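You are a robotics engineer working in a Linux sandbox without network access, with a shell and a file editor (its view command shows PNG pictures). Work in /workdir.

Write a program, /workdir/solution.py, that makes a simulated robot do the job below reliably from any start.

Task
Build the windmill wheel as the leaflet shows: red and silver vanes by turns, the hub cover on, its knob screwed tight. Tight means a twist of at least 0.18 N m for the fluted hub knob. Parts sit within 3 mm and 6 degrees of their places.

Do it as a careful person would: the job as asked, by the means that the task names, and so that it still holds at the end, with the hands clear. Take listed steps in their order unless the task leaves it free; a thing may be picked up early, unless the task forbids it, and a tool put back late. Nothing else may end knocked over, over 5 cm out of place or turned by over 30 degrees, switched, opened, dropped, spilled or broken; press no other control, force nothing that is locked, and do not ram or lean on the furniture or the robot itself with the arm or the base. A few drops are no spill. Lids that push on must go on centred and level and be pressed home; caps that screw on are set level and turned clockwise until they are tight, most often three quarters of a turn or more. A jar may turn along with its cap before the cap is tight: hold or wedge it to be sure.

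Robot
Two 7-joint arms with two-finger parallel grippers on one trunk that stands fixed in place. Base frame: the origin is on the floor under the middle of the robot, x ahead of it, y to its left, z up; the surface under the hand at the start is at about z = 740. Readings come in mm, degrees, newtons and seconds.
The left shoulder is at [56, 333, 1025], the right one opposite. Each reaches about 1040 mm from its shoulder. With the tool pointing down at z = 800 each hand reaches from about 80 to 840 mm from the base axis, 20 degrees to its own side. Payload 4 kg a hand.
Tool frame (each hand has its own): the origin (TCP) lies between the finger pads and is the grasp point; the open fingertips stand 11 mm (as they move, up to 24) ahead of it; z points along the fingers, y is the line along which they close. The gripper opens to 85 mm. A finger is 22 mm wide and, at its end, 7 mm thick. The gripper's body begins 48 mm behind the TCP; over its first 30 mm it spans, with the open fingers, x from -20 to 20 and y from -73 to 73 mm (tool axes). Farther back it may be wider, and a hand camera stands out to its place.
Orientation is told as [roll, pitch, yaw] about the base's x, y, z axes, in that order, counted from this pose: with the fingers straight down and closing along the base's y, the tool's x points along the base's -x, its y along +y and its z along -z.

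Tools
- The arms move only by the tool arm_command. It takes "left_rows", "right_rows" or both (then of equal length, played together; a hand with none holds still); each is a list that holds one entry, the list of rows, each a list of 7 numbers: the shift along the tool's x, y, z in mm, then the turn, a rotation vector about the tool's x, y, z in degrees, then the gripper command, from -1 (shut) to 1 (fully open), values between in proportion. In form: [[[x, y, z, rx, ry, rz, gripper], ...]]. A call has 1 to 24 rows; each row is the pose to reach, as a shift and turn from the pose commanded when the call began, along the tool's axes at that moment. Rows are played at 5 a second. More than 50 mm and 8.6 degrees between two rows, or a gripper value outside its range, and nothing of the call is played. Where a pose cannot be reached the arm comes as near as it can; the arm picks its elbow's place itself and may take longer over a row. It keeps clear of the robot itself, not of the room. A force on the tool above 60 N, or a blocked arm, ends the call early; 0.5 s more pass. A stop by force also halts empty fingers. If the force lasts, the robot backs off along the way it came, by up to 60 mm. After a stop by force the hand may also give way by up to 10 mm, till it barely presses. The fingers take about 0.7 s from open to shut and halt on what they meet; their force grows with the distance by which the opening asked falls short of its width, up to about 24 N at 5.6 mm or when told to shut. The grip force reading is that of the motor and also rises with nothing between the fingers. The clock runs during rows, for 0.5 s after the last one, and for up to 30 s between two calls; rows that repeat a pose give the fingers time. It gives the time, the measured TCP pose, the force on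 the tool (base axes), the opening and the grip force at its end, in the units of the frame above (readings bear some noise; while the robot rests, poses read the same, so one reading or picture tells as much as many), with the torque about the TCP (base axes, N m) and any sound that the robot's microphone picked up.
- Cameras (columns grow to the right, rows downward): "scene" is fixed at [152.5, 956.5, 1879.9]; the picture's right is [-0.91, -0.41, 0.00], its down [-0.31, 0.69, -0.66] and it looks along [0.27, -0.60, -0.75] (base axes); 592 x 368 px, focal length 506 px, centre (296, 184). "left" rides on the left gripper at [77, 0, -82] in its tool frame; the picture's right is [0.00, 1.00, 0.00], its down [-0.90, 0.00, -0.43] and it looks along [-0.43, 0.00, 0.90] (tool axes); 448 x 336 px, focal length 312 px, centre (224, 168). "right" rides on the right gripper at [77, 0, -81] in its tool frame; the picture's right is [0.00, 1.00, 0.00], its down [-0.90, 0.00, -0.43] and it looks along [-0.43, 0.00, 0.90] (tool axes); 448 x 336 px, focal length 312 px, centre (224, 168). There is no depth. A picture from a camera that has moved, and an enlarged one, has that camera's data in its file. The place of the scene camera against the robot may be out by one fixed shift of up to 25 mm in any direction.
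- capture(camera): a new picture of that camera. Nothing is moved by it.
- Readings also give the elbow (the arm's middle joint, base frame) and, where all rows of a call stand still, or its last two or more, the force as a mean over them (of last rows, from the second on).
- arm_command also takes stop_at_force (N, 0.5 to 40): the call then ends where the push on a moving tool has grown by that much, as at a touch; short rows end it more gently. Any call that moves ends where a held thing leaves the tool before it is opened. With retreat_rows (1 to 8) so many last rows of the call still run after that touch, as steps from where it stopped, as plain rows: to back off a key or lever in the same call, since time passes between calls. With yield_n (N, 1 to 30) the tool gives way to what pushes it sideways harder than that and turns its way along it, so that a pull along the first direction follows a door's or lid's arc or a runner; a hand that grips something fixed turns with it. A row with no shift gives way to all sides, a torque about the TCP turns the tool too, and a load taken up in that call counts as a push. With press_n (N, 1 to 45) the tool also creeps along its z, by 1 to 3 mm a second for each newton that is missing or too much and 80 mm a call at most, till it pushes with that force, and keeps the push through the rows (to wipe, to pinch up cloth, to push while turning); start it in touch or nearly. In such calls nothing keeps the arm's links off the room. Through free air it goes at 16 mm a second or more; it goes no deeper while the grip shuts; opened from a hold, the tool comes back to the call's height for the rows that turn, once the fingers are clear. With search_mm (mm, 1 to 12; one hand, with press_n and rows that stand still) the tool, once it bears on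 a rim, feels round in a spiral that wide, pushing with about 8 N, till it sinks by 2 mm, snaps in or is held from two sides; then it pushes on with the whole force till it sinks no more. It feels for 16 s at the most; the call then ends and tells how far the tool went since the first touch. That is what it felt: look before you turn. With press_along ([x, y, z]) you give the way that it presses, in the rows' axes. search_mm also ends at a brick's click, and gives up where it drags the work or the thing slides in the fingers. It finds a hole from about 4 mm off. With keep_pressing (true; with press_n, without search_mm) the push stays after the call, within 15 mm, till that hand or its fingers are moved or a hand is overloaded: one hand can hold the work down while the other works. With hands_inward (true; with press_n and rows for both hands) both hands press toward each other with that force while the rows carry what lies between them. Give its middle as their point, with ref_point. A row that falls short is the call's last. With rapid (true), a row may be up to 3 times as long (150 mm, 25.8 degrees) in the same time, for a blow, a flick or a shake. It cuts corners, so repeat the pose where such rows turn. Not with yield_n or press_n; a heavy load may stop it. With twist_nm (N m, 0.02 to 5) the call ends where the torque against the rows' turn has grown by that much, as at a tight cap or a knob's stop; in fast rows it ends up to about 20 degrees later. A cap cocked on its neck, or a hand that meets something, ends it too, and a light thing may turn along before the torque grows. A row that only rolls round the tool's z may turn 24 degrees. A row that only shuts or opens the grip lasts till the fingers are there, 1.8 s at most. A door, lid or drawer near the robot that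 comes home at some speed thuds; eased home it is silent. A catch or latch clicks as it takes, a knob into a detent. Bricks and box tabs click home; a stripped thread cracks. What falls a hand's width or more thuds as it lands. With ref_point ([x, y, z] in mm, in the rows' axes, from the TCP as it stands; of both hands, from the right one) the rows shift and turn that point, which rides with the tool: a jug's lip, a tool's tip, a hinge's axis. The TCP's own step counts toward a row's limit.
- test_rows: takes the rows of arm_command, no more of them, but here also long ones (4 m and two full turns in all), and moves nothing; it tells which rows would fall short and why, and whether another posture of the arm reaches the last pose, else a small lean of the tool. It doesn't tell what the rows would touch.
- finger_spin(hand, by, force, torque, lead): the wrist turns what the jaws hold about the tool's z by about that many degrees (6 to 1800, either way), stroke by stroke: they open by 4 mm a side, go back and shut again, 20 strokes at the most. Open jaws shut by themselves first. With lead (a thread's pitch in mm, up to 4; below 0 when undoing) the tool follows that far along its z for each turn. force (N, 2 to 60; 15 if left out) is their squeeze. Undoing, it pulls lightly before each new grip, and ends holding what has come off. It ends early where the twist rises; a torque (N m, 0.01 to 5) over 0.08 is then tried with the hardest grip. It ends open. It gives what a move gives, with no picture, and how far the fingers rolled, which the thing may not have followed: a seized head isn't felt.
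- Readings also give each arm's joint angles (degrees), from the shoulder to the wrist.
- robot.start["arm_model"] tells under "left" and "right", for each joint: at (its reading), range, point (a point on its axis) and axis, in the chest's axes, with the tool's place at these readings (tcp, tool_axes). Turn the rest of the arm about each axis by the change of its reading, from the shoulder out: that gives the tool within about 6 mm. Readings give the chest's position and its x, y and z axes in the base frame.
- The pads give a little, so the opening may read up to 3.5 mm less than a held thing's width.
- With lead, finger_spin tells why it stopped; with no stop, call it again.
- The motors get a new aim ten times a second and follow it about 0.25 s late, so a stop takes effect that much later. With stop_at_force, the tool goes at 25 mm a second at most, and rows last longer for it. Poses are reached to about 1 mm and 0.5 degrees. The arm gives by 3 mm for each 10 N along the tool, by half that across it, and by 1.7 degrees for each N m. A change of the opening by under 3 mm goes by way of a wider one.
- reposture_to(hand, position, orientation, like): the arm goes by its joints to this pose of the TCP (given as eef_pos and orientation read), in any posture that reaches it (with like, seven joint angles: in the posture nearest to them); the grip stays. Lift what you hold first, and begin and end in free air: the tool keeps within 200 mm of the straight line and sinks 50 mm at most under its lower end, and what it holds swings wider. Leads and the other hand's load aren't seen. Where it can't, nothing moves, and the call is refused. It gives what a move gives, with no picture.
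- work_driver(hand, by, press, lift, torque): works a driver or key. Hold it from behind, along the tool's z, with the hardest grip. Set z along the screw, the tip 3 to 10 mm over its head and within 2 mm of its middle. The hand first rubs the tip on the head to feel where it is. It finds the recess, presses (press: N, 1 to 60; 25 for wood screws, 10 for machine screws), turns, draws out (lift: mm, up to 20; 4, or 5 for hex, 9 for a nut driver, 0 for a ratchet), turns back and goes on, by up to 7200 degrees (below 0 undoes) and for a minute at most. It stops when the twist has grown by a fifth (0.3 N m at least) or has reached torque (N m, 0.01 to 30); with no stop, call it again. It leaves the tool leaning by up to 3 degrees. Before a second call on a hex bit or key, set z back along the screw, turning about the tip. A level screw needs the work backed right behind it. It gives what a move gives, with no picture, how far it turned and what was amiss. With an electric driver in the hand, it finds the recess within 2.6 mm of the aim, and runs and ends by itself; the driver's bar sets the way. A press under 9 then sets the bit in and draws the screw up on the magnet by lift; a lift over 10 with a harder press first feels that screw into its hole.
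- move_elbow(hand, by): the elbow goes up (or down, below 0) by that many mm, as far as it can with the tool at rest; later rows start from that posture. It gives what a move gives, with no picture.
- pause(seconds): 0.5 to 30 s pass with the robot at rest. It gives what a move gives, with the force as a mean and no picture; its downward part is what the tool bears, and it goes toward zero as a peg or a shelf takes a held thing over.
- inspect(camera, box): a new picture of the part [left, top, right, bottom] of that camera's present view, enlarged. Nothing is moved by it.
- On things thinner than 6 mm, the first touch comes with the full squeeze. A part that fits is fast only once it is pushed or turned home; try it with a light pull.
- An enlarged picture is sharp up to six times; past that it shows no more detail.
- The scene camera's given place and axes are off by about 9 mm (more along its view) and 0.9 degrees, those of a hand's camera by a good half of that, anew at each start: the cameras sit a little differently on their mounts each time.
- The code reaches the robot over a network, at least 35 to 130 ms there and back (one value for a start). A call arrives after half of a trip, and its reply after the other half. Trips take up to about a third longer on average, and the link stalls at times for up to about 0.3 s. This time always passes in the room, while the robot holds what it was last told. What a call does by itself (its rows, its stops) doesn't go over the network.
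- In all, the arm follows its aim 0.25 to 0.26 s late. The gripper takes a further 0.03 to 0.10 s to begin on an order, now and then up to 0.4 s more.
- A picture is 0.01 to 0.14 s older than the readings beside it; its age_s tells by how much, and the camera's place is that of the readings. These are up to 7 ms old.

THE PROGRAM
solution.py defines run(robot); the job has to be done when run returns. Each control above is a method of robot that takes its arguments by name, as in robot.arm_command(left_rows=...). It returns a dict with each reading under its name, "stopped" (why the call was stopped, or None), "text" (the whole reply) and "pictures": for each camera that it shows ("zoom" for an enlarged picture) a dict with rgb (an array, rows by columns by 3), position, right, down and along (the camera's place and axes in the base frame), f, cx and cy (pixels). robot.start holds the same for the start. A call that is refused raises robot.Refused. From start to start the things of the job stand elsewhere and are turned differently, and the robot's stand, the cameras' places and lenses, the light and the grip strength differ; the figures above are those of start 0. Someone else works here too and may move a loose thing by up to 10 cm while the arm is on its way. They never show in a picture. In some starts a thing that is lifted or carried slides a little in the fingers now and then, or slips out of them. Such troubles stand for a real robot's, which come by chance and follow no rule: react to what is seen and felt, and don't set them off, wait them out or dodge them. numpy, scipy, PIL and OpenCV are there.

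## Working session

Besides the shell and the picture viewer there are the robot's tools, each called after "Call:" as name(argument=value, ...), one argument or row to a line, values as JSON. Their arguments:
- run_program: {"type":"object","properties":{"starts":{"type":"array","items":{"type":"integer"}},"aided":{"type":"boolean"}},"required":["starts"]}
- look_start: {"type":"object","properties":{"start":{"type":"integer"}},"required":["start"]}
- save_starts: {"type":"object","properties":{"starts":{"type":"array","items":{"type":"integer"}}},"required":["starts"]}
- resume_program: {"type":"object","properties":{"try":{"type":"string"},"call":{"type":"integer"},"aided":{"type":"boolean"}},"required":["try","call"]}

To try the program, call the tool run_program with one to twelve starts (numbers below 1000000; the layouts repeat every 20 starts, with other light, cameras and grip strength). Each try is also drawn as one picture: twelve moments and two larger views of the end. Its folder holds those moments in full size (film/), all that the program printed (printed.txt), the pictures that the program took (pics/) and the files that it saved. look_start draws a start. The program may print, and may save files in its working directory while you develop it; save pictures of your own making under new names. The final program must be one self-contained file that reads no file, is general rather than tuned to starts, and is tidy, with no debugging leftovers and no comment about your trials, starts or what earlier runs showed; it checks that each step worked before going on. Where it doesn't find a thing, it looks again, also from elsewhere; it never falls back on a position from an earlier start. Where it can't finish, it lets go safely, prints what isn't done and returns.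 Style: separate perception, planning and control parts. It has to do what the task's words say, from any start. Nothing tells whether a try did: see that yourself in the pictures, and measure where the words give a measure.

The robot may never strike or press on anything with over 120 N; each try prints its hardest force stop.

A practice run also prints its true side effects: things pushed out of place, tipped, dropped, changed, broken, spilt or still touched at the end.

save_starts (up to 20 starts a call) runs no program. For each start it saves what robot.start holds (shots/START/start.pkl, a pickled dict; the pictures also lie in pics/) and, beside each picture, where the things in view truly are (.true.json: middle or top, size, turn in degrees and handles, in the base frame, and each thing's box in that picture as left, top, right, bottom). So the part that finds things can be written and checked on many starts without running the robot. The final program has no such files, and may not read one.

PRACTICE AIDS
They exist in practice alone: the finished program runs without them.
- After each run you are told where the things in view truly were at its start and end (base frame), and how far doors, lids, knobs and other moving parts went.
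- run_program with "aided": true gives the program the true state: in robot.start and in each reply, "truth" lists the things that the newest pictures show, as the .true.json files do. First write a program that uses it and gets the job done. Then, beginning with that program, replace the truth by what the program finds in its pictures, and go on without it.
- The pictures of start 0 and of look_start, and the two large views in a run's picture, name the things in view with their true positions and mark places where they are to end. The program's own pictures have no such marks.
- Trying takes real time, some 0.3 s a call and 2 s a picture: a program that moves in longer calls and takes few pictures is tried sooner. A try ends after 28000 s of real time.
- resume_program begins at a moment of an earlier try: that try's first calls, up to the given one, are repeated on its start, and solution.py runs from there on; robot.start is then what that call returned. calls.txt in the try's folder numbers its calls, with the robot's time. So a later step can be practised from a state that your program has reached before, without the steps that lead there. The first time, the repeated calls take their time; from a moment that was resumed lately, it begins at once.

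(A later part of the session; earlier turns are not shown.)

```bash
cd /workdir && cat src/6_job.py
```

```text
# =============================================================================
# The job
# =============================================================================

TRIES = 10  # setbacks that one step may have
SURVEY_HEIGHT = 450
# The knob needs 0.18 N m. It is turned to FIRM; where the fingers slip before that, TIGHT will do.
TIGHT, FIRM = 0.24, 0.36


class Job:
    def __init__(self, robot):
        link = Link(robot)
        self.arms = {side: Arm(link, side) for side in SIDES}
        self.scene = Scene()
        self.hint = None  # where a part was last known before it went missing
        self.screwing_plans = []  # those tried so far

    def steps(self):
        """The leaflet's steps in their order, between getting ready and the last check."""
        vanes = [f"{shape.name} {number}" for shape in VANES for number in (1, 2, 3, 4)]
        return [("finding the wheel frame", self.find_frame),
                *((f"setting up the {side} camera", partial(self.set_up_camera, side))
                  for side in SIDES),
                ("finding the parts", self.survey),
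                *((name, partial(self.mount_parts, count)) for count, name in enumerate(vanes, 1)),
                ("the hub cover", partial(self.mount_parts, 9)),
                ("setting the knob on", partial(self.mount_parts, 10)),
                ("screwing the knob tight", self.screw_knob),
                ("the last check", self.check_wheel)]

    def attempt(self, step):
        tries_left = TRIES
        while tries_left > 0:
            try:
                step()
                return True
            except Setback as setback:
                print("Setback:", setback)
                tries_left -= setback.tries
                if setback.where is not None:
                    self.hint = setback.where
                    self.scene.forget_near(setback.where)
                self.free_hands()
        return False

    # ---- moving about

    def send(self, side, goal):
        """Sends one arm to a pose, with the other one out of its way."""
        self.park(other_side(side))
        arm = self.arms[side]
        arm.rise()
        arm.travel(goal, self.scene.things())
        return arm

    def park(self, side, nearby=()):
        arm = self.arms[side]
        if distance(arm.pose, rest_pose(side)) > 10:
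            arm.rise()
            arm.travel(rest_pose(side), [*self.scene.things(), *nearby])

    def free_hands(self):
        """Sets down what is still held and lifts both hands clear."""
        for arm in self.arms.values():
            with suppress(Setback):
                if arm.load:
                    self.lay_down(arm)
            with suppress(Setback):
                if arm.load:
                    arm.set_down()
                elif arm.opening < arm.width - 3:
                    arm.set_opening(arm.width + 8)
                arm.rise(CLEAR_HEIGHT + 20)

    def withdraw(self):
        for side in SIDES:
            with suppress(Setback):
                self.park(side)

    # ---- looking

    def view_from(self, side, pose):
        self.arms[side].rise()
        self.arms[side].opening = 85
        return self.send(side, pose).look()

    def close_view(self, side, tool, thing, aside=0):
        return self.view_from(side, viewing_pose(self.scene, side, tool, thing, aside))

    def overhead_views(self, spots, height=SURVEY_HEIGHT, **wishes):
        for spot in spots:
            if plan := plan_look(self.scene, spot, height, **wishes):
                yield self.view_from(*plan)

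    def around_wheel(self, xs, ys):
        return place(self.scene.wheel.pose) + grid(xs, ys, [0])

    def find_frame(self):
        spots = [(600, 0), (600, 200), (600, -200), (450, 0), (700, 0)]
        for view in self.overhead_views(spots):
            if sighting := find_wheel(view, WHEEL, UNCALIBRATED):
                yaw = wrap(yaw_of(sighting.pose), WHEEL.period)
                self.scene.wheel = Thing(WHEEL, level_pose((*sighting.pose[:2, 3], TABLE), yaw))
                behind = self.overhead_views(self.around_wheel([130], [0, 120, -120]))
                self.note_leaflet(itertools.chain([view], behind))
                return
        raise Setback("the wheel frame is not to be seen")

    def note_leaflet(self, views):
        if sighting := next(filter(None, map(find_leaflet, views)), None):
            self.scene.leaflet = Thing(LEAFLET, sighting.pose)

    def set_up_camera(self, side):
        wheel = self.scene.wheel
        views, poses, mount = [], [], np.eye(4)
        overhead = self.overhead_views(self.around_wheel([0], [0]), sides=[side])
        near = (self.view_from(side, tool) for tool in calibration_poses(side, wheel))
        for view in itertools.chain(overhead, near):
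            view.pose = view.reported @ mount
            if sighting := find_wheel(view, WHEEL, UNCALIBRATED):
                views.append(view)
                poses.append(turned_like(sighting.pose, wheel.pose, WHEEL.period))
                mount, wheel.pose, error = calibrate(views, poses)
        if len(views) < 3 or error > 0.5:
            raise Setback(f"the {side} camera's pictures of the wheel frame do not agree")
        self.arms[side].mount = mount
        views[0].pose = views[0].reported @ mount
        self.note_leaflet(views[:1])

    def survey(self):
        for view in self.overhead_views(self.around_wheel([0], [-330, 0, 260, 470])):
            self.scene.take_in(view)

    def look_for(self, shape):
        """Looks for a missing part: first where it was lost, then all over the table."""
        near, self.hint = [] if self.hint is None else [self.hint], None
        spots = self.around_wheel([-70, 110], [-400, -200, 0, 200, 400, 550])
        everywhere = sorted(spots, key=lambda spot: spot[1])
        for view in itertools.chain(self.overhead_views(near, 380),
                                    self.overhead_views(near, 300, facing=0),
                                    self.overhead_views(everywhere, 380, facing=0)):
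            self.scene.take_in(view, lost=shape)
            if not self.scene.is_missing(shape):
                return
        if not self.scene.lying(shape):
            raise Setback(f"a {shape.name} is not to be found")

    def follow_wheel(self, view, in_front=()):
        if not self.scene.track_wheel(view, in_front):
            raise Setback("the wheel frame is not seen where it was")

    def regain_wheel(self):
        views = self.overhead_views(self.around_wheel([-20], [0, 120, -120]))
        if self.scene.wheel_lost and not any(map(self.scene.locate_wheel, views)):
            raise Setback("the wheel frame is not to be found")

    # ---- taking and placing

    def mount_parts(self, count):
        """Mounts parts in the leaflet's order until so many sit in the wheel."""
        while len(self.scene.filled_seats()) < count:
            shape = next(filter(self.scene.open_seats, PARTS))
            if self.scene.is_missing(shape):
                self.look_for(shape)
            if self.scene.open_seats(shape):
                self.carry_out(self.choose_transfer(shape))

    def carry_out(self, transfer):
        arm, part, seat = self.arms[transfer.side], transfer.part, transfer.seat
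        if transfer.home and part.shape is COVER:
            self.check_seats(self.scene.filled_seats())
        transfer = self.reach_for(arm, transfer)
        self.take(arm, part, transfer.grip)
        if is_upside_down(arm.pose @ arm.load.pose):
            self.turn_over(arm)
        if not transfer.home:
            raise Setback(f"the {part.shape.name} first has to lie elsewhere")
        self.insert(arm, seat)
        seated = Thing(seat.shape, self.scene.pose_of(seat))
        self.check_seats([seat], self.close_view(arm.side, arm.pose, seated))

    def choose_transfer(self, shape):
        self.regain_wheel()
        if transfer := plan_transfer(self.scene, shape):
            return transfer
        part = self.scene.lying(shape)[0]
        views = list(self.overhead_views(part.middle + grid([0], [-45, 45], [0]), 260, facing=0))
        if views and self.scene.track_part(views, part):
            if transfer := plan_transfer(self.scene, shape):
                return transfer
        raise Setback(f"no {shape.name} can be gripped", part.middle)

    def reach_for(self, arm, transfer):
        """Measures the part from two places on the way to it. Returns the revised transfer."""
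        self.hint = transfer.part.middle
        first = self.close_view(arm.side, transfer.grip.tool, transfer.part, aside=35)
        transfer = self.revise(arm, transfer, [first])
        arm.opening = GRIPS[transfer.part.shape].taking + 16
        arm.move(raised(transfer.grip.tool, 32))
        return self.revise(arm, transfer, [first, arm.look()])

    def revise(self, arm, transfer, views):
        name = transfer.part.shape.name
        if not self.scene.track_part(views, transfer.part):
            raise Setback(f"the {name} does not lie where it was seen before")
        transfer = revised(self.scene, transfer)
        if not transfer:
            raise Setback(f"the {name} cannot be gripped as planned")
        if turn_between(arm.pose, transfer.grip.tool) > 30:
            self.send(arm.side, arm.clear_pose(transfer.grip.tool))
        return transfer

    def take(self, arm, part, choice):
        shape, tool = part.shape, taking_pose(part.shape, choice.tool)
        arm.opening = choice.opening
        arm.move(raised(tool, 24))
        if arm.feel_toward(tool, 5) and distance(arm.pose, tool) > 3:
            raise Setback(f"the fingers met something above the {shape.name}", part.middle)
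        arm.set_opening(0)
        excess, held = arm.width - GRIPS[shape].width, inv(arm.pose) @ part.pose
        if not -3 < excess < (15 if shape in VANES else 3):
            raise Setback(f"the grip on the {shape.name} is {arm.width:.0f} mm wide", part.middle)
        self.scene.lift_off(part)
        arm.load = Thing(shape, held if excess > 3 else settled_in_fingers(shape, held))
        arm.rise()
        if arm.is_caught():
            arm.set_down()
            raise Setback(f"the {shape.name} is caught on something", part.middle, tries=4)
        if excess > 3:
            raise Setback(f"the {shape.name} is held crosswise and first has to lie flat")

    def turn_over(self, arm):
        """The other hand takes the held vane by its blade, rolls it over and gives it back."""
        load, helper = arm.load, self.arms[other_side(arm.side)]
        plan = plan_turning(self.scene, arm.side, load)
        if not plan:
            raise Setback(f"the hands cannot meet to turn the {load.shape.name} over")
        self.send(arm.side, plan.tool).look_at_load()
        sweep = arm.pose @ load.pose @ plan.sweep
        helper.opening = BLADE_OPENING
        helper.travel(backed_off(sweep[0]), [*self.scene.things(), *arm.placed(arm.pose)])
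        try:
            if helper.feel_toward(sweep[0], 4, step=5) and distance(helper.pose, sweep[0]) > 3:
                raise Setback("the fingers met something on their way to the blade")
            helper.set_opening(0)
            if not helper.feel_toward(sweep[0] @ shift(0, 0, -7), 3, step=1):
                raise Setback("the fingers have no hold of the blade")
            helper.move(sweep[0])
            arm.load = None
            arm.set_opening(ROLLING_OPENING)
            helper.follow(list(sweep))
            load.pose = load.pose @ rolled(180)
        finally:
            arm.set_opening(0)
            arm.load = load
            helper.set_opening(BLADE_OPENING)
            helper.move(backed_off(helper.aim))
            self.park(helper.side, arm.placed(arm.pose))
        arm.check_load()

    def lay_down(self, arm):
        arm.rise()
        part, = arm.carried()
        tool = plan_resting(self.scene, arm.side, part, resting_hold(arm.load))
        if tool is None:
            raise Setback(f"there is no bare place for the {part.shape.name}")
        self.scene.loose.append(self.send(arm.side, arm.clear_pose(tool)).set_down())

    def line_up(self, arm, seat):
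        """Holds the part over its seat and measures both. Returns the tool pose that seats it."""
        scene, load = self.scene, arm.load
        for _ in range(4):
            goal = scene.pose_of(seat)
            choice = leaving_choice(arm.side, seat.shape, inv(load.pose), goal, scene.things())
            if choice is NO_CHOICE:
                break
            in_seat = inv(goal) @ choice.tool @ load.pose
            view = self.send(arm.side, arm.clear_pose(choice.tool)).look_at_load()
            self.follow_wheel(view, arm.carried())
            home = scene.pose_of(seat) @ in_seat @ inv(load.pose)
            if level_distance(arm.pose, home) < 15 and turn_between(arm.pose, home) < 8:
                return home
        raise Setback(f"the {seat.shape.name} cannot be brought over its seat")

    def insert(self, arm, seat):
        def way_left():
            return arm.pose[2, 3] - home[2, 3]

        play = min(seat.entry / 2, 4)
        for _ in range(3):
            home = self.line_up(arm, seat)
            arm.move(raised(home, max(way_left(), seat.entry + 6)))
            if not arm.feel_toward(raised(home, seat.entry + 5), 5, step=5):
                arm.feel_toward(raised(home, -10), 5, step=3)
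            if 0.6 * play < way_left() < seat.entry + 4:
                arm.wiggle_in()
            if -7 < way_left() < play or arm.resists_pull():
                arm.let_go()
                seat.filled = True
                arm.rise(CLEAR_HEIGHT + 15)
                return
        raise Setback(f"the {seat.shape.name} does not go home")

    # ---- checking

    def wheel_views(self, *taken):
        """Pictures in which the wheel is measured: first those at hand, then new ones."""
        yield from filter(self.scene.track_wheel, taken)
        for aside in (0, 70, -70):
            self.regain_wheel()
            views = self.overhead_views(self.around_wheel([-15], [aside]), 360)
            yield from filter(self.scene.track_wheel, views)

    def misplaced(self, seats, *taken):
        """The seats whose parts no picture shows in place."""
        for view in self.wheel_views(*taken):
            seats = [seat for seat in seats if not self.scene.shows_seated(view, seat)]
            if not seats:
                break
        return seats

    def check_seats(self, seats, *taken):
        """Has every part that is not in its seat mounted anew."""
        for seat in (wrong := self.misplaced(seats, *taken)):
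            seat.filled = False
        if wrong:
            where = place(self.scene.pose_of(wrong[0]))
            raise Setback(f"a {wrong[0].shape.name} does not sit right", where)

    def check_wheel(self):
        if wrong := self.misplaced(self.scene.seats):
            raise Setback("not seen in place: " + ", ".join(seat.shape.name for seat in wrong))

    # ---- the knob

    def screw_knob(self):
        scene = self.scene
        self.regain_wheel()
        plan = plan_screwing(scene, self.screwing_plans)
        if not plan:
            raise Setback("the hands cannot both reach the wheel")
        self.screwing_plans.append(plan)
        turner, holder = self.arms[plan.turner], self.arms[plan.holder]
        rest = scene.wheel.pose @ plan.rest

        def wheel_now():
            self.follow_wheel(turner.look(), [Thing(hand_shape(0), holder.pose)])
            if distance(scene.wheel.pose @ plan.rest, rest) > 8:
                raise Setback("the wheel frame has moved")
            return scene.wheel.pose

        turner.opening, holder.opening = 60, 0
        self.send(plan.turner, raised(scene.wheel.pose @ plan.grip, 50))
        wheel_now()
        holder.travel(backed_off(raised(rest, 45)), scene.things())
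        try:
            holder.move(raised(rest, 35))
            self.hold_frame(holder, wheel_now() @ plan.rest)
            wheel = wheel_now()
            self.tighten(turner, wheel @ plan.grip, place(wheel), plan.stroke)
        finally:
            turner.set_opening(GRIPS[KNOB].leaving)
            turner.rise(CLEAR_HEIGHT + 30)
            holder.rise(TABLE + 45)
            holder.move(backed_off(holder.aim))
            self.park(plan.holder)
        scene.seats[-1].offset = shift(0, 0, KNOB_SEAT)
        if self.misplaced(scene.seats[-1:], turner.look()):
            raise Setback("the knob does not sit down on the cover")

    def hold_frame(self, arm, rest):
        arm.move(raised(rest, 25))
        arm.feel_toward(raised(rest, -7), 4)
        if abs(arm.pose[2, 3] - rest[2, 3]) > 4:
            raise Setback("the fingers did not come down on the ring")
        arm.press([arm.aim] * 5, 15, keep_pressing=True)

    def tighten(self, arm, grip, axis, stroke):
        """Turns the knob clockwise, stroke by stroke, until it resists with the twist asked."""
        def arc(start, end, step):
            angles = np.linspace(start, end, int(abs(end - start) / step) + 2)[1:]
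            return [turn_about(axis, -angle * Z) @ grip for angle in angles]

        def angle_now():
            return wrap(facing_of(grip) - facing_of(arm.pose))

        arm.opening = GRIPS[KNOB].leaving
        arm.move(raised(grip, 35))
        if arm.feel_toward(grip, 5) and distance(arm.pose, grip) > 3:
            raise Setback("the fingers met something above the knob")
        free_run, twists = 360 * (THREAD_START - KNOB_SEAT) / THREAD_PITCH, []
        for _ in range(int(1.6 * free_run / stroke)):
            arm.set_opening(0)
            if abs(arm.width - GRIPS[KNOB].width) > 3:
                raise Setback(f"the grip on the knob is {arm.width:.0f} mm wide")
            if arm.press(arc(0, stroke, 6), 4, twist_nm=0.25):
                twists.append(arm.wind_up(arc(angle_now(), stroke + 5, 3)[:15], axis, FIRM))
                if max(twists) >= (TIGHT if len(twists) > 2 else FIRM):
                    return
            arm.set_opening(GRIPS[KNOB].leaving)
            arm.follow(arc(angle_now(), 0, 7.5))
        raise Setback("the knob does not tighten")


def run(robot):
    job = Job(robot)
    steps = job.steps()
    while steps and job.attempt(steps[0][1]):
        steps.pop(0)
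    job.withdraw()
    if steps:
        print("Not done:", "; ".join(name for name, _ in steps))
    else:
        print("The windmill wheel is built and its knob is tight.")
```

```bash
cd /workdir && cat src/3_perception.py
```

```text
# =============================================================================
# Perception
# =============================================================================

# How far a fitted pose may stray from its first guess, in the part's own axes:
# three shifts, then three turns.
ON_TABLE = (30, 30, 0.3, 0.1, 0.1, 20)
UNCALIBRATED = (30, 30, 12, 1.5, 1.5, 20)
LYING = (15, 15, 4, 8, 8, 20)
SEATED = (3, 3, 0.4, 0.4, 0.4, 3)
IN_FINGERS = (2, 0.7, 3, 0.7, 10, 0.7)  # in the tool's axes, about the pinch

FAINT_EDGE = {DARK: 0.03, BRIGHT: 0.015, GREY: 0.003, RED: 0.02, WOOD: 0.015, BROWN: 0.015}
DIRECTIONS = 16
TABLE_DEPTH, TABLE_WIDTH = (200, 1050), (-760, 760)  # the part of the room that is searched
TABLE_CELLS = KDTree(grid(np.arange(*TABLE_DEPTH, 4), np.arange(*TABLE_WIDTH, 4), [TABLE]))

Matches = namedtuple("Matches", "view points tones pixels normals weights offsets")
Sighting = namedtuple("Sighting", "shape pose support count")


def white_balanced(rgb):
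    """The picture without its colour cast, judged by the things that are nearly grey."""
    pixels = rgb[::4, ::4].reshape(-1, 3) + 1
    cast = np.ones(3)
    for limit in (0.4, 0.15):
        lightness = pixels.mean(1)
        grey = (np.ptp(pixels / cast, axis=1) < limit * lightness) & (lightness > 45)
        if grey.sum() > 200:
            cast = np.median(pixels[grey] / lightness[grey, None], axis=0)
    return (rgb / cast).astype(np.float32)


class View:
    """A picture of a hand camera, with the fingers that stand in it."""

    def __init__(self, picture, mount, fingers):
        axes = np.column_stack([picture[key] for key in ("right", "down", "along")])
        self.reported = make_pose(picture["position"], Rotation.from_matrix(axes).as_matrix())
        self.pose = self.reported @ mount
        self.fingers = fingers
        self.focal = picture["f"]
        self.centre = np.array([picture["cx"], picture["cy"]]) - 0.5
        red, green, blue = cv2.split(white_balanced(np.asarray(picture["rgb"], np.float32)))
        self.size = np.array(red.shape[::-1])
        self.channels = [cv2.GaussianBlur(channel, (0, 0), blur) for channel, blur in
                         (((red + green + blue) / 3, 0.7), (red - green, 1.0), (green - blue, 1.0))]
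        self.level = cv2.GaussianBlur(self.channels[LIGHTNESS], (0, 0), 3) + 15
        self.gradients = [[cv2.Scharr(channel, -1, *order, scale=1 / 32)
                           for order in ((1, 0), (0, 1))] for channel in self.channels]
        self.grain = [np.median(np.hypot(*gradient)) for gradient in self.gradients]
        self.edge_maps = {}

    @property
    def eye(self):
        return place(self.pose)

    @cached_property
    def tone_masks(self):
        lightness, redness, yellowness = self.channels
        redness, yellowness = redness / (lightness + 15), yellowness / (lightness + 15)
        grey = np.hypot(redness, yellowness) < 0.2
        light = np.percentile(lightness, 80)
        masks = {DARK: grey & (lightness < 0.6 * light), BRIGHT: grey & (lightness > 0.7 * light),
                 GREY: grey, RED: (redness > 0.3) & (redness > 2 * yellowness),
                 WOOD: (yellowness > 0.13) & (redness > 0.04) & (redness < 1.08 * yellowness),
                 BROWN: (yellowness > 0.1) & (redness > yellowness) & (redness < 2.5 * yellowness)}
        return np.array([masks[tone] for tone in range(len(TONES))])

    @cached_property
    def plain(self):
        """Where the picture is grey and has no edge."""
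        slope = np.hypot(*self.gradients[LIGHTNESS])
        return self.tone_masks[GREY] & (slope < 0.025 * self.level + 2 * self.grain[LIGHTNESS])

    def pixels_of(self, camera_points):
        depth = np.maximum(camera_points[..., 2:], 1e-3)
        return self.centre + self.focal * camera_points[..., :2] / depth

    def project(self, points, poses):
        """Where points of a part show, for one pose of it or for a stack of poses."""
        local = inv(self.pose) @ poses
        turned = points @ local[..., :3, :3].swapaxes(-1, -2)
        return self.pixels_of(turned + local[..., None, :3, 3])

    def scale_at(self, point):
        """Pixels to the mm."""
        return self.focal / max(apply(inv(self.pose), point)[2], 60)

    def covers(self, pixels, border=3):
        return np.all((pixels >= border) & (pixels < self.size - border - 1), axis=-1)

    def shows(self, points):
        return self.covers(self.project(points, np.eye(4))) & self.unhidden(points, [])

    def indices(self, pixels):
        whole = np.clip(pixels + 0.5, 0, self.size - 1).astype(int)
        return whole[..., 1], whole[..., 0]

    def unhidden(self, points, others):
        return ~np.any([thing.hides(self.eye, points, 1.5) for thing in (self.fingers, *others)], 0)

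    def outline(self, edges, poses):
        """The edges' pixels and outward directions, and which of them form the outline."""
        local = inv(self.pose) @ poses
        sight = inv(local)[..., None, :3, 3] - edges.points
        across = np.cross(sight, edges.along)
        across *= np.sign(dot(across, edges.face + edges.side))[..., None]
        normals = unit(across @ local[..., :2, :3].swapaxes(-1, -2))
        pixels = self.project(edges.points, poses)
        shown = dot(sight, edges.face) * dot(sight, edges.side) < 0
        return pixels, normals, shown & self.covers(pixels)

    def edge_strength(self, tone, dx, dy, level, normal):
        """The slope across an edge of this tone, and the trust in it from 0 to 1."""
        channel, sign = TONES[tone]
        slope = -(dx * normal[0] + dy * normal[1])
        slope = sign * slope if sign else np.abs(slope)
        clear = np.maximum(slope - 1.2 * np.abs(dx * normal[1] - dy * normal[0]), 0) ** 2
        return slope, clear / (clear + (FAINT_EDGE[tone] * level + self.grain[channel]) ** 2)

    def edge_profiles(self, tones, probes, normals):
        slopes, trust = np.zeros((2, *probes.shape[:2]))
        for tone in np.unique(tones):
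            rows = tones == tone
            where = [probes[rows, :, 1], probes[rows, :, 0]]
            sampled = [map_coordinates(image, where, order=2, prefilter=False, mode="nearest")
                       for image in (*self.gradients[TONES[tone][0]], self.level)]
            across = normals[rows].T[..., None]
            slopes[rows], trust[rows] = self.edge_strength(tone, *sampled, across)
        return slopes, trust

    def edge_map(self, tone, slack):
        """For each direction, the trust in the best edge within `slack` pixels."""
        if (tone, slack) not in self.edge_maps:
            disc = cv2.getStructuringElement(cv2.MORPH_ELLIPSE, (2 * slack + 1,) * 2)
            gradient, layers = self.gradients[TONES[tone][0]], []
            for normal in heading(np.arange(DIRECTIONS) * 360 / DIRECTIONS).astype(np.float32):
                _, trust = self.edge_strength(tone, *gradient, self.level, normal)
                layers.append(cv2.GaussianBlur(cv2.dilate(trust, disc), (0, 0), slack / 2))
            self.edge_maps[tone, slack] = np.array(layers, np.float16)
        return self.edge_maps[tone, slack]


def match_edges(view, thing, others, reach):
    """Looks for the picture's edge within `reach` pixels of each point of the outline."""
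    edges, points = thing.shape.edges, thing.points
    pixels, normals, shown = view.outline(edges, thing.pose)
    shown[shown] = (view.unhidden(points[shown], others)
                    & ~thing.hides(view.eye, points[shown], -0.7))
    pixels, normals = pixels[shown], normals[shown]
    steps = np.arange(-np.ceil(reach) - 1, np.ceil(reach) + 1.1, 0.5)
    probes = pixels[:, None] + steps[:, None] * normals[:, None]
    slopes, trust = view.edge_profiles(edges.tone[shown], probes, normals)
    before, middle, after = slopes[:, :-2], slopes[:, 1:-1], slopes[:, 2:]
    steps, trust = steps[1:-1], trust[:, 1:-1] * ((middle > before) & (middle >= after))
    merit = trust * np.sqrt(np.abs(middle)) * np.exp(-(steps / reach) ** 2)
    best = np.arange(len(pixels)), merit.argmax(1)
    peak = (after - before)[best] / (np.abs(2 * middle - before - after)[best] + 1e-9)
    offsets = steps[best[1]] + 0.25 * np.clip(peak, -1, 1)
    return Matches(view, edges.points[shown], edges.tone[shown],
                   pixels + offsets[:, None] * normals, normals, trust[best], offsets)


def edge_errors(matches, camera, pose, tolerance):
    """How far the outline is off its matches; what exceeds the tolerance counts ever less."""
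    pixels = matches.view.pixels_of(apply(inv(camera) @ pose, matches.points))
    errors = dot(pixels - matches.pixels, matches.normals) / tolerance
    return np.sign(errors) * np.sqrt(matches.weights * np.log1p(errors ** 2))


def nudged(pose, change):
    return pose @ shift(*change[:3]) @ turn(change[3:])


def support_of(matches, slack=1.5):
    """The share of the outline that the picture bears out."""
    borne_out = matches.weights * np.exp(-(matches.offsets / slack) ** 2)
    return borne_out.sum() / max(len(borne_out), 1)


def fit(shape, guess, views, others, spread, reach=6.0, offset=np.eye(4)):
    """Fits a shape's outline to the pictures, from a guess that is good to `reach` mm.

    With an offset, the guess is the pose of what carries the shape.
    """
    change = np.zeros(6)
    scales = [view.scale_at(place(guess @ offset)) for view in views]

    def matches_within(mm):
        thing = Thing(shape, nudged(guess, change) @ offset)
        return [match_edges(view, thing, others, max(mm * scale, 2.0))
                for view, scale in zip(views, scales)]

    def errors(trial, found, tolerance):
        pose = nudged(guess, trial) @ offset
        return np.concatenate([trial / spread,
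                               *(edge_errors(m, m.view.pose, pose, tolerance) for m in found)])

    for mm in reach * np.array([1, 0.7, 0.4, 0.2, 0]):
        change = least_squares(errors, change, method="lm", ftol=1e-4, max_nfev=120,
                               args=(matches_within(mm), 0.6 + mm * max(scales) / 4)).x
    worst = min(matches_within(0), key=support_of)
    return Sighting(shape, nudged(guess, change) @ offset, support_of(worst), len(worst.points))


def best_fit(shape, guess, views, others, spread, offset=np.eye(4)):
    """The best of a narrow fit and wider ones; the knob's flutes may stand any way."""
    offsets = [offset @ turn(yaw * Z) for yaw in ((0, 15, -15) if shape is KNOB else (0,))]
    return max((fit(shape, guess, views, others, spread, reach, start)
                for reach in (2, 5, 10) for start in offsets), key=lambda found: found.support)


def colour_scores(view, shape, poses):
    """For each pose, the share of the shape's spots that have their colour."""
    points, tones = map(np.array, zip(*shape.spots))
    pixels = view.project(points, poses)
    return np.mean(view.tone_masks[(tones, *view.indices(pixels))] & view.covers(pixels), axis=1)


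def has_its_colour(view, shape, pose):
    """Whether a part is red or not, as it should be, by most of its spots that show."""
    points, tones = map(np.array, zip(*shape.spots))
    red = view.tone_masks[RED][view.indices(view.project(points, pose))]
    shown = view.shows(apply(pose, points)) & (tones != WOOD)
    return np.sum(shown & (red == (tones == RED))) > shown.sum() / 2


def shows_other_face(view, part, others):
    """Whether a vane lies the other way up than thought: its underside has a wooden foot."""
    points = apply(part.pose, grid(np.arange(46, 92, 2), np.arange(-9, 10, 3), [12]))
    wood = view.tone_masks[WOOD][view.indices(view.project(points, np.eye(4)))]
    foot = np.mean(wood & view.shows(points) & view.unhidden(points, others)) > 0.05
    return part.shape in VANES and foot != (apply(inv(part.pose), view.eye)[2] < 12)


def outline_scores(view, shape, poses, slack):
    """For each pose, how much of the outline has a fitting edge nearby."""
    edges = shape.sparse_edges
    pixels, normals, shown = view.outline(edges, poses)
    angles = np.arctan2(normals[..., 1], normals[..., 0]) * DIRECTIONS / (2 * np.pi)
    where = np.array([np.round(angles).astype(int) % DIRECTIONS, *view.indices(pixels)])
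    trust = np.zeros(shown.shape)
    for tone in np.unique(edges.tone):
        columns = edges.tone == tone
        trust[:, columns] = view.edge_map(tone, slack)[tuple(where[:, :, columns])]
    return np.sum(trust * shown, axis=1) / (shown.sum(1) + 10)


def search(view, shape, places, turns, others, spread, step, tries=4):
    """Tries the shape at every place in every turn and fits the most promising poses."""
    poses = [np.empty((0, 4, 4))]
    for axes in turns:
        trials = np.tile(axes, (len(places), 1, 1))
        trials[:, :3, 3] += places
        poses.append(trials[colour_scores(view, shape, trials) >= shape.spot_share])
    poses = np.concatenate(poses)
    if not len(poses):
        return []
    slack = int(np.ceil(0.8 * step * view.scale_at(np.median(poses[:, :3, 3], axis=0))))
    scores = np.concatenate([outline_scores(view, shape, poses[i:i + 2000], slack)
                             for i in range(0, len(poses), 2000)])
    sightings = []
    while len(sightings) < tries and scores.max() > 0.25:
        guess = poses[scores.argmax()]
        scores[norm(poses[:, :2, 3] - guess[:2, 3], axis=1) < 20] = 0
        sightings.append(fit(shape, guess, [view], others, spread, 2 * step))
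    return sorted(sightings, key=lambda sighting: -sighting.support)


def convincing(sighting, support=0.68):
    return sighting.support >= support and sighting.count >= 35


def places_in(view, shape, step, height):
    """The places over the table at which the shape would show in the picture."""
    places = grid(np.arange(*TABLE_DEPTH, step), np.arange(*TABLE_WIDTH, step), [height])
    pixels = view.project(places + 20 * Z, np.eye(4))
    shown = view.covers(pixels, -150 if shape is LEAFLET else 0)
    if shape in VANES or shape is KNOB:
        shown &= view.tone_masks[shape.spots[0][1]][view.indices(pixels)]
    return places[shown]


def find_wheel(view, shape, spread):
    turns = [turn(yaw * Z) for yaw in np.arange(0, shape.period, 4.5)]
    sightings = search(view, shape, places_in(view, shape, 8, TABLE), turns, [], spread, 8, 2)
    return next((s for s in sightings if convincing(s, 0.5) and s.count > 180), None)


def find_leaflet(view):
    places = places_in(view, LEAFLET, 10, TABLE)
    turns = [turn(yaw * Z) for yaw in range(-24, 25, 4)]
    sightings = search(view, LEAFLET, places[places[:, 0] > 550], turns, [], ON_TABLE, 10, 2)
    return next((sighting for sighting in sightings if convincing(sighting, 0.4)), None)


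def fallen_poses(shape):
    """How a part may lie after a fall, but for its place and yaw: on other things, and aslant."""
    if shape not in VANES:
        return [shift(0, 0, height) for height in np.linspace(TRAY_FLOOR, TABLE + THREAD_START, 5)]
    poses = []
    for height, roll in itertools.product((2, 16, 30), (0, 28, 55, 90, 165, -45, -70, -95)):
        slope = 0.6 * (height + 6 - 35 * abs(np.sin(np.radians(roll + BLADE_PITCH))))
        poses.append(shift(0, 0, TABLE + height) @ turn_about(12 * Z, slope * Y) @ rolled(roll))
    return poses


def is_new(view, shape, points, others):
    """For each point, whether no known part of this kind shows at its place in the picture."""
    kind = VANES if shape in VANES else (shape,)
    pixels, new = view.project(points, np.eye(4)), np.ones(len(points), bool)
    for thing in (thing for thing in others if thing.shape in kind):
        gaps = norm(pixels - view.project(12 * Z, thing.pose), axis=1)
        new &= gaps > 12 * view.scale_at(thing.middle)
    return new


def find_parts(view, shape, others, fallen):
    """All the loose parts of this shape that the picture shows, the clearest first."""
    step, tries = {COVER: (6, 3), KNOB: (3, 3)}.get(shape, (4, 3 if fallen else 6))
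    sightings = []
    for pose in fallen_poses(shape) if fallen else [shift(0, 0, TRAY_FLOOR)]:
        places = places_in(view, shape, step, pose[2, 3])
        places = places[is_new(view, shape, places + 12 * Z, others)]
        places = places[view.unhidden(places + 20 * Z, others)] * (1, 1, 0)
        turns = [turn(yaw * Z) @ pose for yaw in (range(0, 360, 5) if shape in VANES else [0])]
        sightings += search(view, shape, places, turns, others, LYING, step, tries)
    sightings.sort(key=lambda sighting: (0.5 - sighting.support) * sighting.count)
    return [sighting for sighting in sightings
            if convincing(sighting) and has_its_colour(view, shape, sighting.pose)]


def calibrate(views, wheel_poses):
    """Finds how the camera sits on its mount from the wheel's pose in several pictures.

    Returns the correction, the wheel's pose and the worst picture's error in pixels.
    """
    first = level_pose((*wheel_poses[0][:2, 3], TABLE), yaw_of(wheel_poses[0]))
    found = [match_edges(view, Thing(WHEEL, turned_like(pose, first, WHEEL.period)), [], 2.0)
             for view, pose in zip(views, wheel_poses)]
    spread = np.array([8, 8, 12, 1, 1, 1, *ON_TABLE])

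    def picture_errors(trial, tolerance):
        mount, wheel = nudged(np.eye(4), trial[:6]), nudged(first, trial[6:])
        return [edge_errors(m, m.view.reported @ mount, wheel, tolerance) for m in found]

    def all_errors(trial, tolerance):
        return np.concatenate([trial / spread, *picture_errors(trial, tolerance)])

    change = np.zeros(12)
    for tolerance in (20, 4, 1, 0.5):
        change = least_squares(all_errors, change, method="lm", args=(tolerance,)).x
    worst = max(np.median(np.abs(errors)) for errors in picture_errors(change, 1.0))
    return nudged(np.eye(4), change[:6]), nudged(first, change[6:]), worst


def cells_under(points):
    return TABLE_CELLS.query(points * (1, 1, 0) + TABLE * Z)[1]


@dataclass(eq=False)
class Seat:
    """The place of one part in the wheel."""
    shape: Shape
    offset: np.ndarray
    entry: float  # how far above its seat the part first meets the wheel
    filled: bool = False


class Scene:
    """What is known of the things on the table."""

    def __init__(self):
        self.wheel = self.leaflet = None
        self.wheel_lost = False
        self.loose = []
        self.table = np.zeros(len(TABLE_CELLS.data), bool)  # between things that lay on it
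        self.bare = np.zeros(len(TABLE_CELLS.data), bool)
        pocket = shift(POCKET_MIDDLE, 0, POCKET_FLOOR)
        self.seats = [Seat(VANES[k % 2], turn(45 * k * Z) @ pocket, HUB_TOP - POCKET_FLOOR)
                      for k in range(8)]
        self.seats += [Seat(COVER, shift(0, 0, COVER_SEAT), STUD_TOP - COVER_SEAT),
                       Seat(KNOB, shift(0, 0, THREAD_START), STUD_TOP - THREAD_START)]

    def pose_of(self, seat):
        return self.wheel.pose @ seat.offset

    def open_seats(self, shape):
        return [seat for seat in self.seats if seat.shape is shape and not seat.filled]

    def filled_seats(self):
        return [seat for seat in self.seats if seat.filled]

    def lying(self, shape):
        return [part for part in self.loose if part.shape is shape]

    def is_missing(self, shape):
        return len(self.open_seats(shape)) > len(self.lying(shape))

    def mounted(self, wheel_pose, without=None):
        return [Thing(seat.shape, wheel_pose @ seat.offset) for seat in self.filled_seats()
                if seat is not without]

    def things(self, without=None):
        known = [self.wheel, self.leaflet, *self.loose]
        known += self.mounted(self.wheel.pose, without) if self.wheel else []
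        return [thing for thing in known if thing and thing is not without]

    def is_bare(self, points):
        if self.wheel_lost and norm(points - place(self.wheel.pose), axis=1).min() < 230:
            return False
        return (self.table & self.bare)[cells_under(points)].all()

    def table_spots(self, step):
        spots = grid(np.arange(*TABLE_DEPTH, step), np.arange(*TABLE_WIDTH, step), [TABLE])
        return spots[self.table[cells_under(spots)]]

    def extend_table(self, part):
        cells = TABLE_CELLS.data
        known = np.vstack([cells[self.table], self.wheel.points, part.points])[:, :2]
        sides = ConvexHull(known).equations
        self.table = np.all(cells[:, :2] @ sides[:, :2].T + sides[:, 2] < 0.01, axis=1)

    def lift_off(self, part):
        self.loose.remove(part)
        if tilt_of(part.pose) < 4 and part.pose[2, 3] < TRAY_FLOOR + 3:
            self.bare |= part.contains(TABLE_CELLS.data + 12 * Z, 15)

    def forget_near(self, point):
        self.loose = [part for part in self.loose if norm(place(part.pose)[:2] - point[:2]) > 110]

    def take_in(self, view, lost=None):
        """Learns what a picture from high above shows, and looks harder for a lost shape."""
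        if view.shows(self.wheel.points).mean() > 0.8:
            if self.locate_wheel(view) and lost in (COVER, KNOB):
                for seat in self.open_seats(lost):
                    seat.filled = self.shows_seated(view, seat)
        for shape in reversed(PARTS):
            self.add_parts(view, shape, fallen=shape is lost)
        cells = TABLE_CELLS.data
        shown = view.shows(cells)
        self.bare[shown] = view.plain[view.indices(view.project(cells[shown], np.eye(4)))]

    def track_wheel(self, view, in_front=(), guess=None):
        """Measures the wheel anew, provided that it has moved only a little."""
        guess = self.wheel.pose if guess is None else guess
        for reach in (3, 10):
            others = [*self.mounted(guess), *self.loose, *in_front]
            sighting = fit(WHEEL, guess, [view], others, ON_TABLE, reach)
            self.wheel_lost = not convincing(sighting, 0.55)
            if not self.wheel_lost:
                self.wheel.pose = level_pose((*sighting.pose[:2, 3], TABLE), yaw_of(sighting.pose))
                break
        return not self.wheel_lost

    def locate_wheel(self, view):
        """Measures the wheel anew, wherever it is in a picture from high above."""
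        parts = self.mounted(np.eye(4))
        shape = assembly_shape([Thing(WHEEL, np.eye(4)), *parts]) if parts else WHEEL
        if not self.track_wheel(view) and (found := find_wheel(view, shape, ON_TABLE)):
            self.track_wheel(view, guess=turned_like(found.pose, self.wheel.pose, shape.period))
        return not self.wheel_lost

    def add_parts(self, view, shape, fallen):
        if not self.is_missing(shape):
            return
        for sighting in find_parts(view, shape, self.things(), fallen):
            part = Thing(shape, sighting.pose)
            new, = is_new(view, shape, apply(part.pose, [12 * Z]), self.things())
            if new and self.is_missing(shape):
                self.loose.append(part)
                self.extend_table(part)

    def track_part(self, views, part):
        """Measures a loose part anew; forgets it if it is no longer there."""
        if shows_other_face(views[0], part, self.things(part)):
            part.pose = part.pose @ rolled(180)
        sighting = best_fit(part.shape, part.pose, views, self.things(part), LYING)
        if convincing(sighting, 0.6) and has_its_colour(views[0], part.shape, sighting.pose):
            part.pose = sighting.pose
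        else:
            self.loose.remove(part)
            self.add_parts(views[-1], part.shape, fallen=True)
        return part in self.loose

    def shows_seated(self, view, seat):
        """Whether the picture shows the seat's part level and in its place."""
        target = Thing(seat.shape, self.pose_of(seat))
        level, free = (best_fit(seat.shape, target.pose, [view], self.things(seat), spread)
                       for spread in (SEATED, LYING))
        return (level.support > max(free.support - 0.2, 0.45)
                and has_its_colour(view, seat.shape, level.pose)
                and not shows_other_face(view, target, self.things(seat))
                and norm(Thing(seat.shape, level.pose).middle - target.middle) < 2.5)


def measure_load(view, tool, load):
    """Where a held part sits in the tool frame, or None if the picture does not tell."""
    best = best_fit(load.shape, tool @ PINCH, [view], [], IN_FINGERS, inv(PINCH) @ load.pose)
    return inv(tool) @ best.pose if best.support > 0.45 and best.count > 10 else None
```

```bash
cd /workdir && cat src/5_control.py; cat dev/patch.py dev/build.sh dev/t2.py; ls; ls runs 2>/dev/null | tail
```

```text
# =============================================================================
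# Control
# =============================================================================

ROWS_PER_CALL = 23
REST_JOINTS = [-25, 16, 5, 104, 0, 60, 30]
HEAVIEST = 1.2  # no part weighs that much by itself


class Setback(Exception):
    """A step did not work and has used up so many tries; things near `where` may have moved."""

    def __init__(self, message, where=None, tries=1):
        super().__init__(message)
        self.where, self.tries = where, tries


class Link:
    """The robot and its latest readings."""

    def __init__(self, robot):
        self.robot = robot
        self.readings = dict(robot.start)

    def call(self, control, **arguments):
        try:
            reply = getattr(self.robot, control)(**arguments)
        except self.robot.Refused as refusal:
            raise Setback(f"{control} was refused: {refusal}") from refusal
        self.readings.update(reply)
        return reply


class Arm:
    """One arm with its gripper and its camera."""

    def __init__(self, link, side):
        self.link, self.side = link, side
        self.aim = self.pose  # the commanded pose, from which rows count
        self.opening = 85.0
        self.mount = np.eye(4)  # from the camera's reported pose to its true one
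        self.load = None  # the held part, in the tool frame

    def reading(self, name):
        return np.asarray(self.link.readings[f"{self.side}_{name}"], float)

    @property
    def pose(self):
        axes = Rotation.from_euler("xyz", self.reading("orientation"), degrees=True).as_matrix()
        return make_pose(self.reading("eef_pos"), axes @ np.diag([-1, 1, -1]))

    @property
    def width(self):
        return float(self.reading("gripper_width"))

    def weigh_load(self):
        self.play([self.aim] * 6)
        return -self.reading("mean force")[2]

    def is_caught(self):
        return all(self.weigh_load() > HEAVIEST for _ in range(2))

    def resists_pull(self):
        """Lifts the held part a little and lowers it again. Returns whether it is caught."""
        start = self.pose
        self.move(raised(start, 6), 2)
        caught = self.is_caught()
        self.move(start, 2)
        return caught

    def carried(self):
        return [Thing(self.load.shape, self.pose @ self.load.pose)] if self.load else []

    def bodies(self):
        hand = Thing(hand_shape(round(max(self.width, self.opening))), np.eye(4))
        return [hand, self.load, sagged(self.load)] if self.load else [hand]

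    def placed(self, tool):
        return [Thing(body.shape, tool @ body.pose) for body in self.bodies()]

    def look(self):
        picture = self.link.call("capture", camera=self.side)["pictures"][self.side]
        return View(picture, self.mount, Thing(hand_shape(round(self.width), False), self.pose))

    def look_at_load(self):
        """Takes a picture and measures in it how the load sits in the fingers."""
        view = self.look()
        measured = measure_load(view, self.pose, self.load)
        if measured is None:
            raise Setback(f"the {self.load.shape.name} cannot be made out in the fingers")
        self.load.pose = measured
        return view

    def play(self, poses, **options):
        """Plays poses as rows. Returns whether the arm was stopped on the way."""
        gripper = float(np.clip(self.opening / 42.5 - 1, -1, 1))
        for first in range(0, len(poses), ROWS_PER_CALL):
            batch = poses[first:first + ROWS_PER_CALL]
            rows = [[*place(step).tolist(), *rotation_vector(step).tolist(), gripper]
                    for step in inv(self.aim) @ batch]
            reply = self.link.call("arm_command", **{f"{self.side}_rows": [rows]}, **options)
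            self.aim = batch[-1]
            short = "out of reach" in reply["text"] and self.is_astray()
            if short or reply["stopped"]:
                self.aim = self.pose
            self.check_load()
            if short:
                raise Setback(f"the {self.side} hand fell short of its aim")
            if reply["stopped"]:
                return True
        return False

    def is_astray(self):
        return distance(self.aim, self.pose) > 2.5 or turn_between(self.aim, self.pose) > 1.5

    def check_load(self):
        if self.load and self.width < GRIPS[self.load.shape].width - 5:
            name, self.load = self.load.shape.name, None
            raise Setback(f"the {name} has left the {self.side} hand", place(self.pose))

    def follow(self, poses):
        """Goes through free air and comes to rest."""
        if self.play([*poses, poses[-1]]):
            raise Setback(f"the {self.side} arm was stopped: {self.link.readings['stopped']}")
        self.aim = blend(self.aim, self.pose, 1 if self.is_astray() else 0.3)

    def line_to(self, goal, step):
        start = self.aim
        return in_rows(lambda share: blend(start, goal, share), step)

    def move(self, goal, step=20):
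        self.follow(self.line_to(goal, step))

    def mend_posture(self):
        """Restores the posture that the plans count on: no joint turned over, the elbow up."""
        joints = self.reading("joint angles")
        if not self.load and (np.abs(joints[[0, 2, 4]]).max() > 95 or joints[5] < 0):
            with suppress(Setback):
                self.rise(TABLE + 200)
            position = place(raised(rest_pose(self.side), 90)).tolist()
            self.link.call("reposture_to", hand=self.side, position=position,
                           orientation=[0, 0, 180], like=REST_JOINTS)
            self.aim = self.pose
        if swivel_of(self.side, self.pose, self.reading("elbow")) > 45:
            self.link.call("move_elbow", hand=self.side, by=200)
            self.aim = self.pose

    def travel(self, goal, obstacles):
        self.mend_posture()
        wrist_roll = -SIDES[self.side] * self.reading("joint angles")[6]
        rows = plan_route(self.side, self.aim, goal, wrist_roll, self.bodies(), obstacles)
        if not rows:
            raise Setback(f"the {self.side} hand finds no free way")
        self.follow(rows)

    def feel_toward(self, goal, force, step=4):
        """Goes slowly until something pushes back. Returns whether something did."""
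        start, way = self.aim, place(goal) - place(self.aim)
        touched = self.play([*self.line_to(goal, step), goal], stop_at_force=force)
        if touched and "on the row's line" in self.link.readings["stopped"]:
            self.aim = blend(start, goal, (place(self.pose) - place(start)) @ way / (way @ way))
        return touched

    def press(self, poses, force, **options):
        """Plays rows while pushing straight down."""
        down = (self.aim[:3, :3].T @ -Z).tolist()
        stopped = self.play(poses, press_n=force, press_along=down, **options)
        if not stopped:
            give = 1 + 0.3 * force
            self.aim = raised(self.aim, (self.pose - self.aim)[2, 3] - give)
        return stopped

    def wiggle_in(self):
        """Feels round for the opening under the held part and pushes it in."""
        self.press([self.aim] * 10, 10, search_mm=3)
        self.aim = self.pose

    def set_opening(self, opening):
        self.opening = opening
        self.play([self.aim])

    def let_go(self):
        grip, self.load = GRIPS[self.load.shape], None
        self.set_opening(ROLLING_OPENING if self.width > grip.width + 3 else grip.leaving)

    def set_down(self):
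        """Lowers the load until it bears on something and lets go. Returns it as it then lies."""
        self.feel_toward(raised(self.aim, TABLE - 3 - lowest_point(self.carried())), 3, step=5)
        part, = self.carried()
        self.let_go()
        return part

    def clear_pose(self, tool, height=CLEAR_HEIGHT):
        """The pose, raised until the hand and its load are above a height."""
        placed = self.placed(tool)
        lowest = min(lowest_point(placed[:2]), lowest_point(placed) + SAG_ROOM)
        return raised(tool, max(height - lowest, 0))

    def rise(self, height=CLEAR_HEIGHT):
        goal = self.clear_pose(self.aim, height)
        if distance(goal, self.aim) > 3:
            self.move(goal, 12)

    def wind_up(self, poses, axis, enough):
        """Turns clockwise about a vertical axis, step by step. Returns the most twist met.

        Single readings are noisy, so three in a row are averaged.
        """
        twists, most = [0, 0], 0
        for pose in poses:
            self.play([pose])
            lever = (place(self.pose) - axis) / 1000
            torque = self.reading("torque") + np.cross(lever, self.reading("contact_force"))
            twists.append(torque[2])
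            most = max(most, np.mean(twists[-3:]))
            if most >= enough:
                break
        return most
import re
def sub(f,a,b,n=1):
    s=open(f).read()
    assert s.count(a)>=1,(f,a)
    assert n==0 or s.count(a)==n,(f,a,s.count(a))
    open(f,'w').write(s.replace(a,b))
def between(f,a,b,new):
    s=open(f).read();i=s.index(a);j=s.index(b,i) if b else len(s)
    open(f,'w').write(s[:i]+new+s[j:])
G,M,P,L,C,J=[f'/workdir/src/{n}.py' for n in ('1_geometry','2_models','3_perception','4_planning','5_control','6_job')]
#!/bin/bash
cd /workdir
cat src/[1-6]_*.py > solution.py
if [ -n "$1" ]; then cat dev/hook.py >> solution.py; shift; for f in "$@"; do cat $f >> solution.py; done; fi
python -c "import solution" && wc -l solution.py; rm -rf __pycache__
exec(open('/workdir/dev/common.py').read())
def true_scene(s):
    th={}
    for c in ['scene','left','right']:
        for t in json.load(open(f'/workdir/shots/{s}/pics/000_{c}.true.json'))['things']: th[(t['name'],tuple(t['centre']))]=t
    sc=Scene()
    for t in true_things(th.values()):
        if t.shape is WHEEL: t.pose=level_pose((*t.pose[:2,3],740),wrap(yaw_of(t.pose),45));sc.wheel=t
        elif t.shape is LEAFLET: sc.leaflet=t
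        else: sc.loose.append(t);0
    for t in sc.loose: sc.extend_table(t)
    return sc
if __name__=='__main__':
  for s in range(20):
    sc=true_scene(s);o=[];t0=time.time()
    o.append('cal%d%d'%tuple(len(list(calibration_poses(a,sc.wheel))) for a in SIDES))
    o.append('onw%d'%sum(in_the_way(sc,p) for p in sc.loose))
    for shape in (*VANES,COVER,KNOB):
        while sc.open_seats(shape):
            t=revised(sc,plan_transfer(sc,shape));hold=inv(t.part.pose)@t.grip.tool
            if t.home: o.append(f"{t.side[0]}{'F' if abs(facing_of(hold))>90 and shape in VANES else ''}{round(norm(lean_of(hold))) if norm(lean_of(hold))>1 else ''}")
            else:
                sc.loose.remove(t.part);sc.bare[:]=True;tool=plan_resting(sc,t.side,t.part,hold);t.part.pose=tool@inv(hold);sc.loose.append(t.part);o.append('RELAY '+t.part.shape.name+txt(t.part.pose));continue
            t.seat.filled=True;sc.loose.remove(t.part)
        o.append('|')
    p=plan_screwing(sc,[])
    o.append(f'{p.turner} {p.stroke} lean {norm(lean_of(p.grip)):.0f} tw {twist_of(p.turner,sc.wheel.pose@p.grip):.0f} rest {bearing(place(p.rest))+yaw_of(sc.wheel.pose):.0f} {norm(lean_of(p.rest)):.0f} face {facing_of(p.rest)-bearing(place(p.rest)):.0f} {strain(p.holder,sc.wheel.pose@p.rest):.1f}' if p else 'NOSCREW')
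    print(s,' '.join(o),round(time.time()-t0,1))
bak
dev
dump.py
pics
runs
shots
solution.py
src
start0
v
027_start816
027_start919
028_start35
028_start43
028_start46
028_start48
028_start51
028_start52
028_start57
028_start69
```

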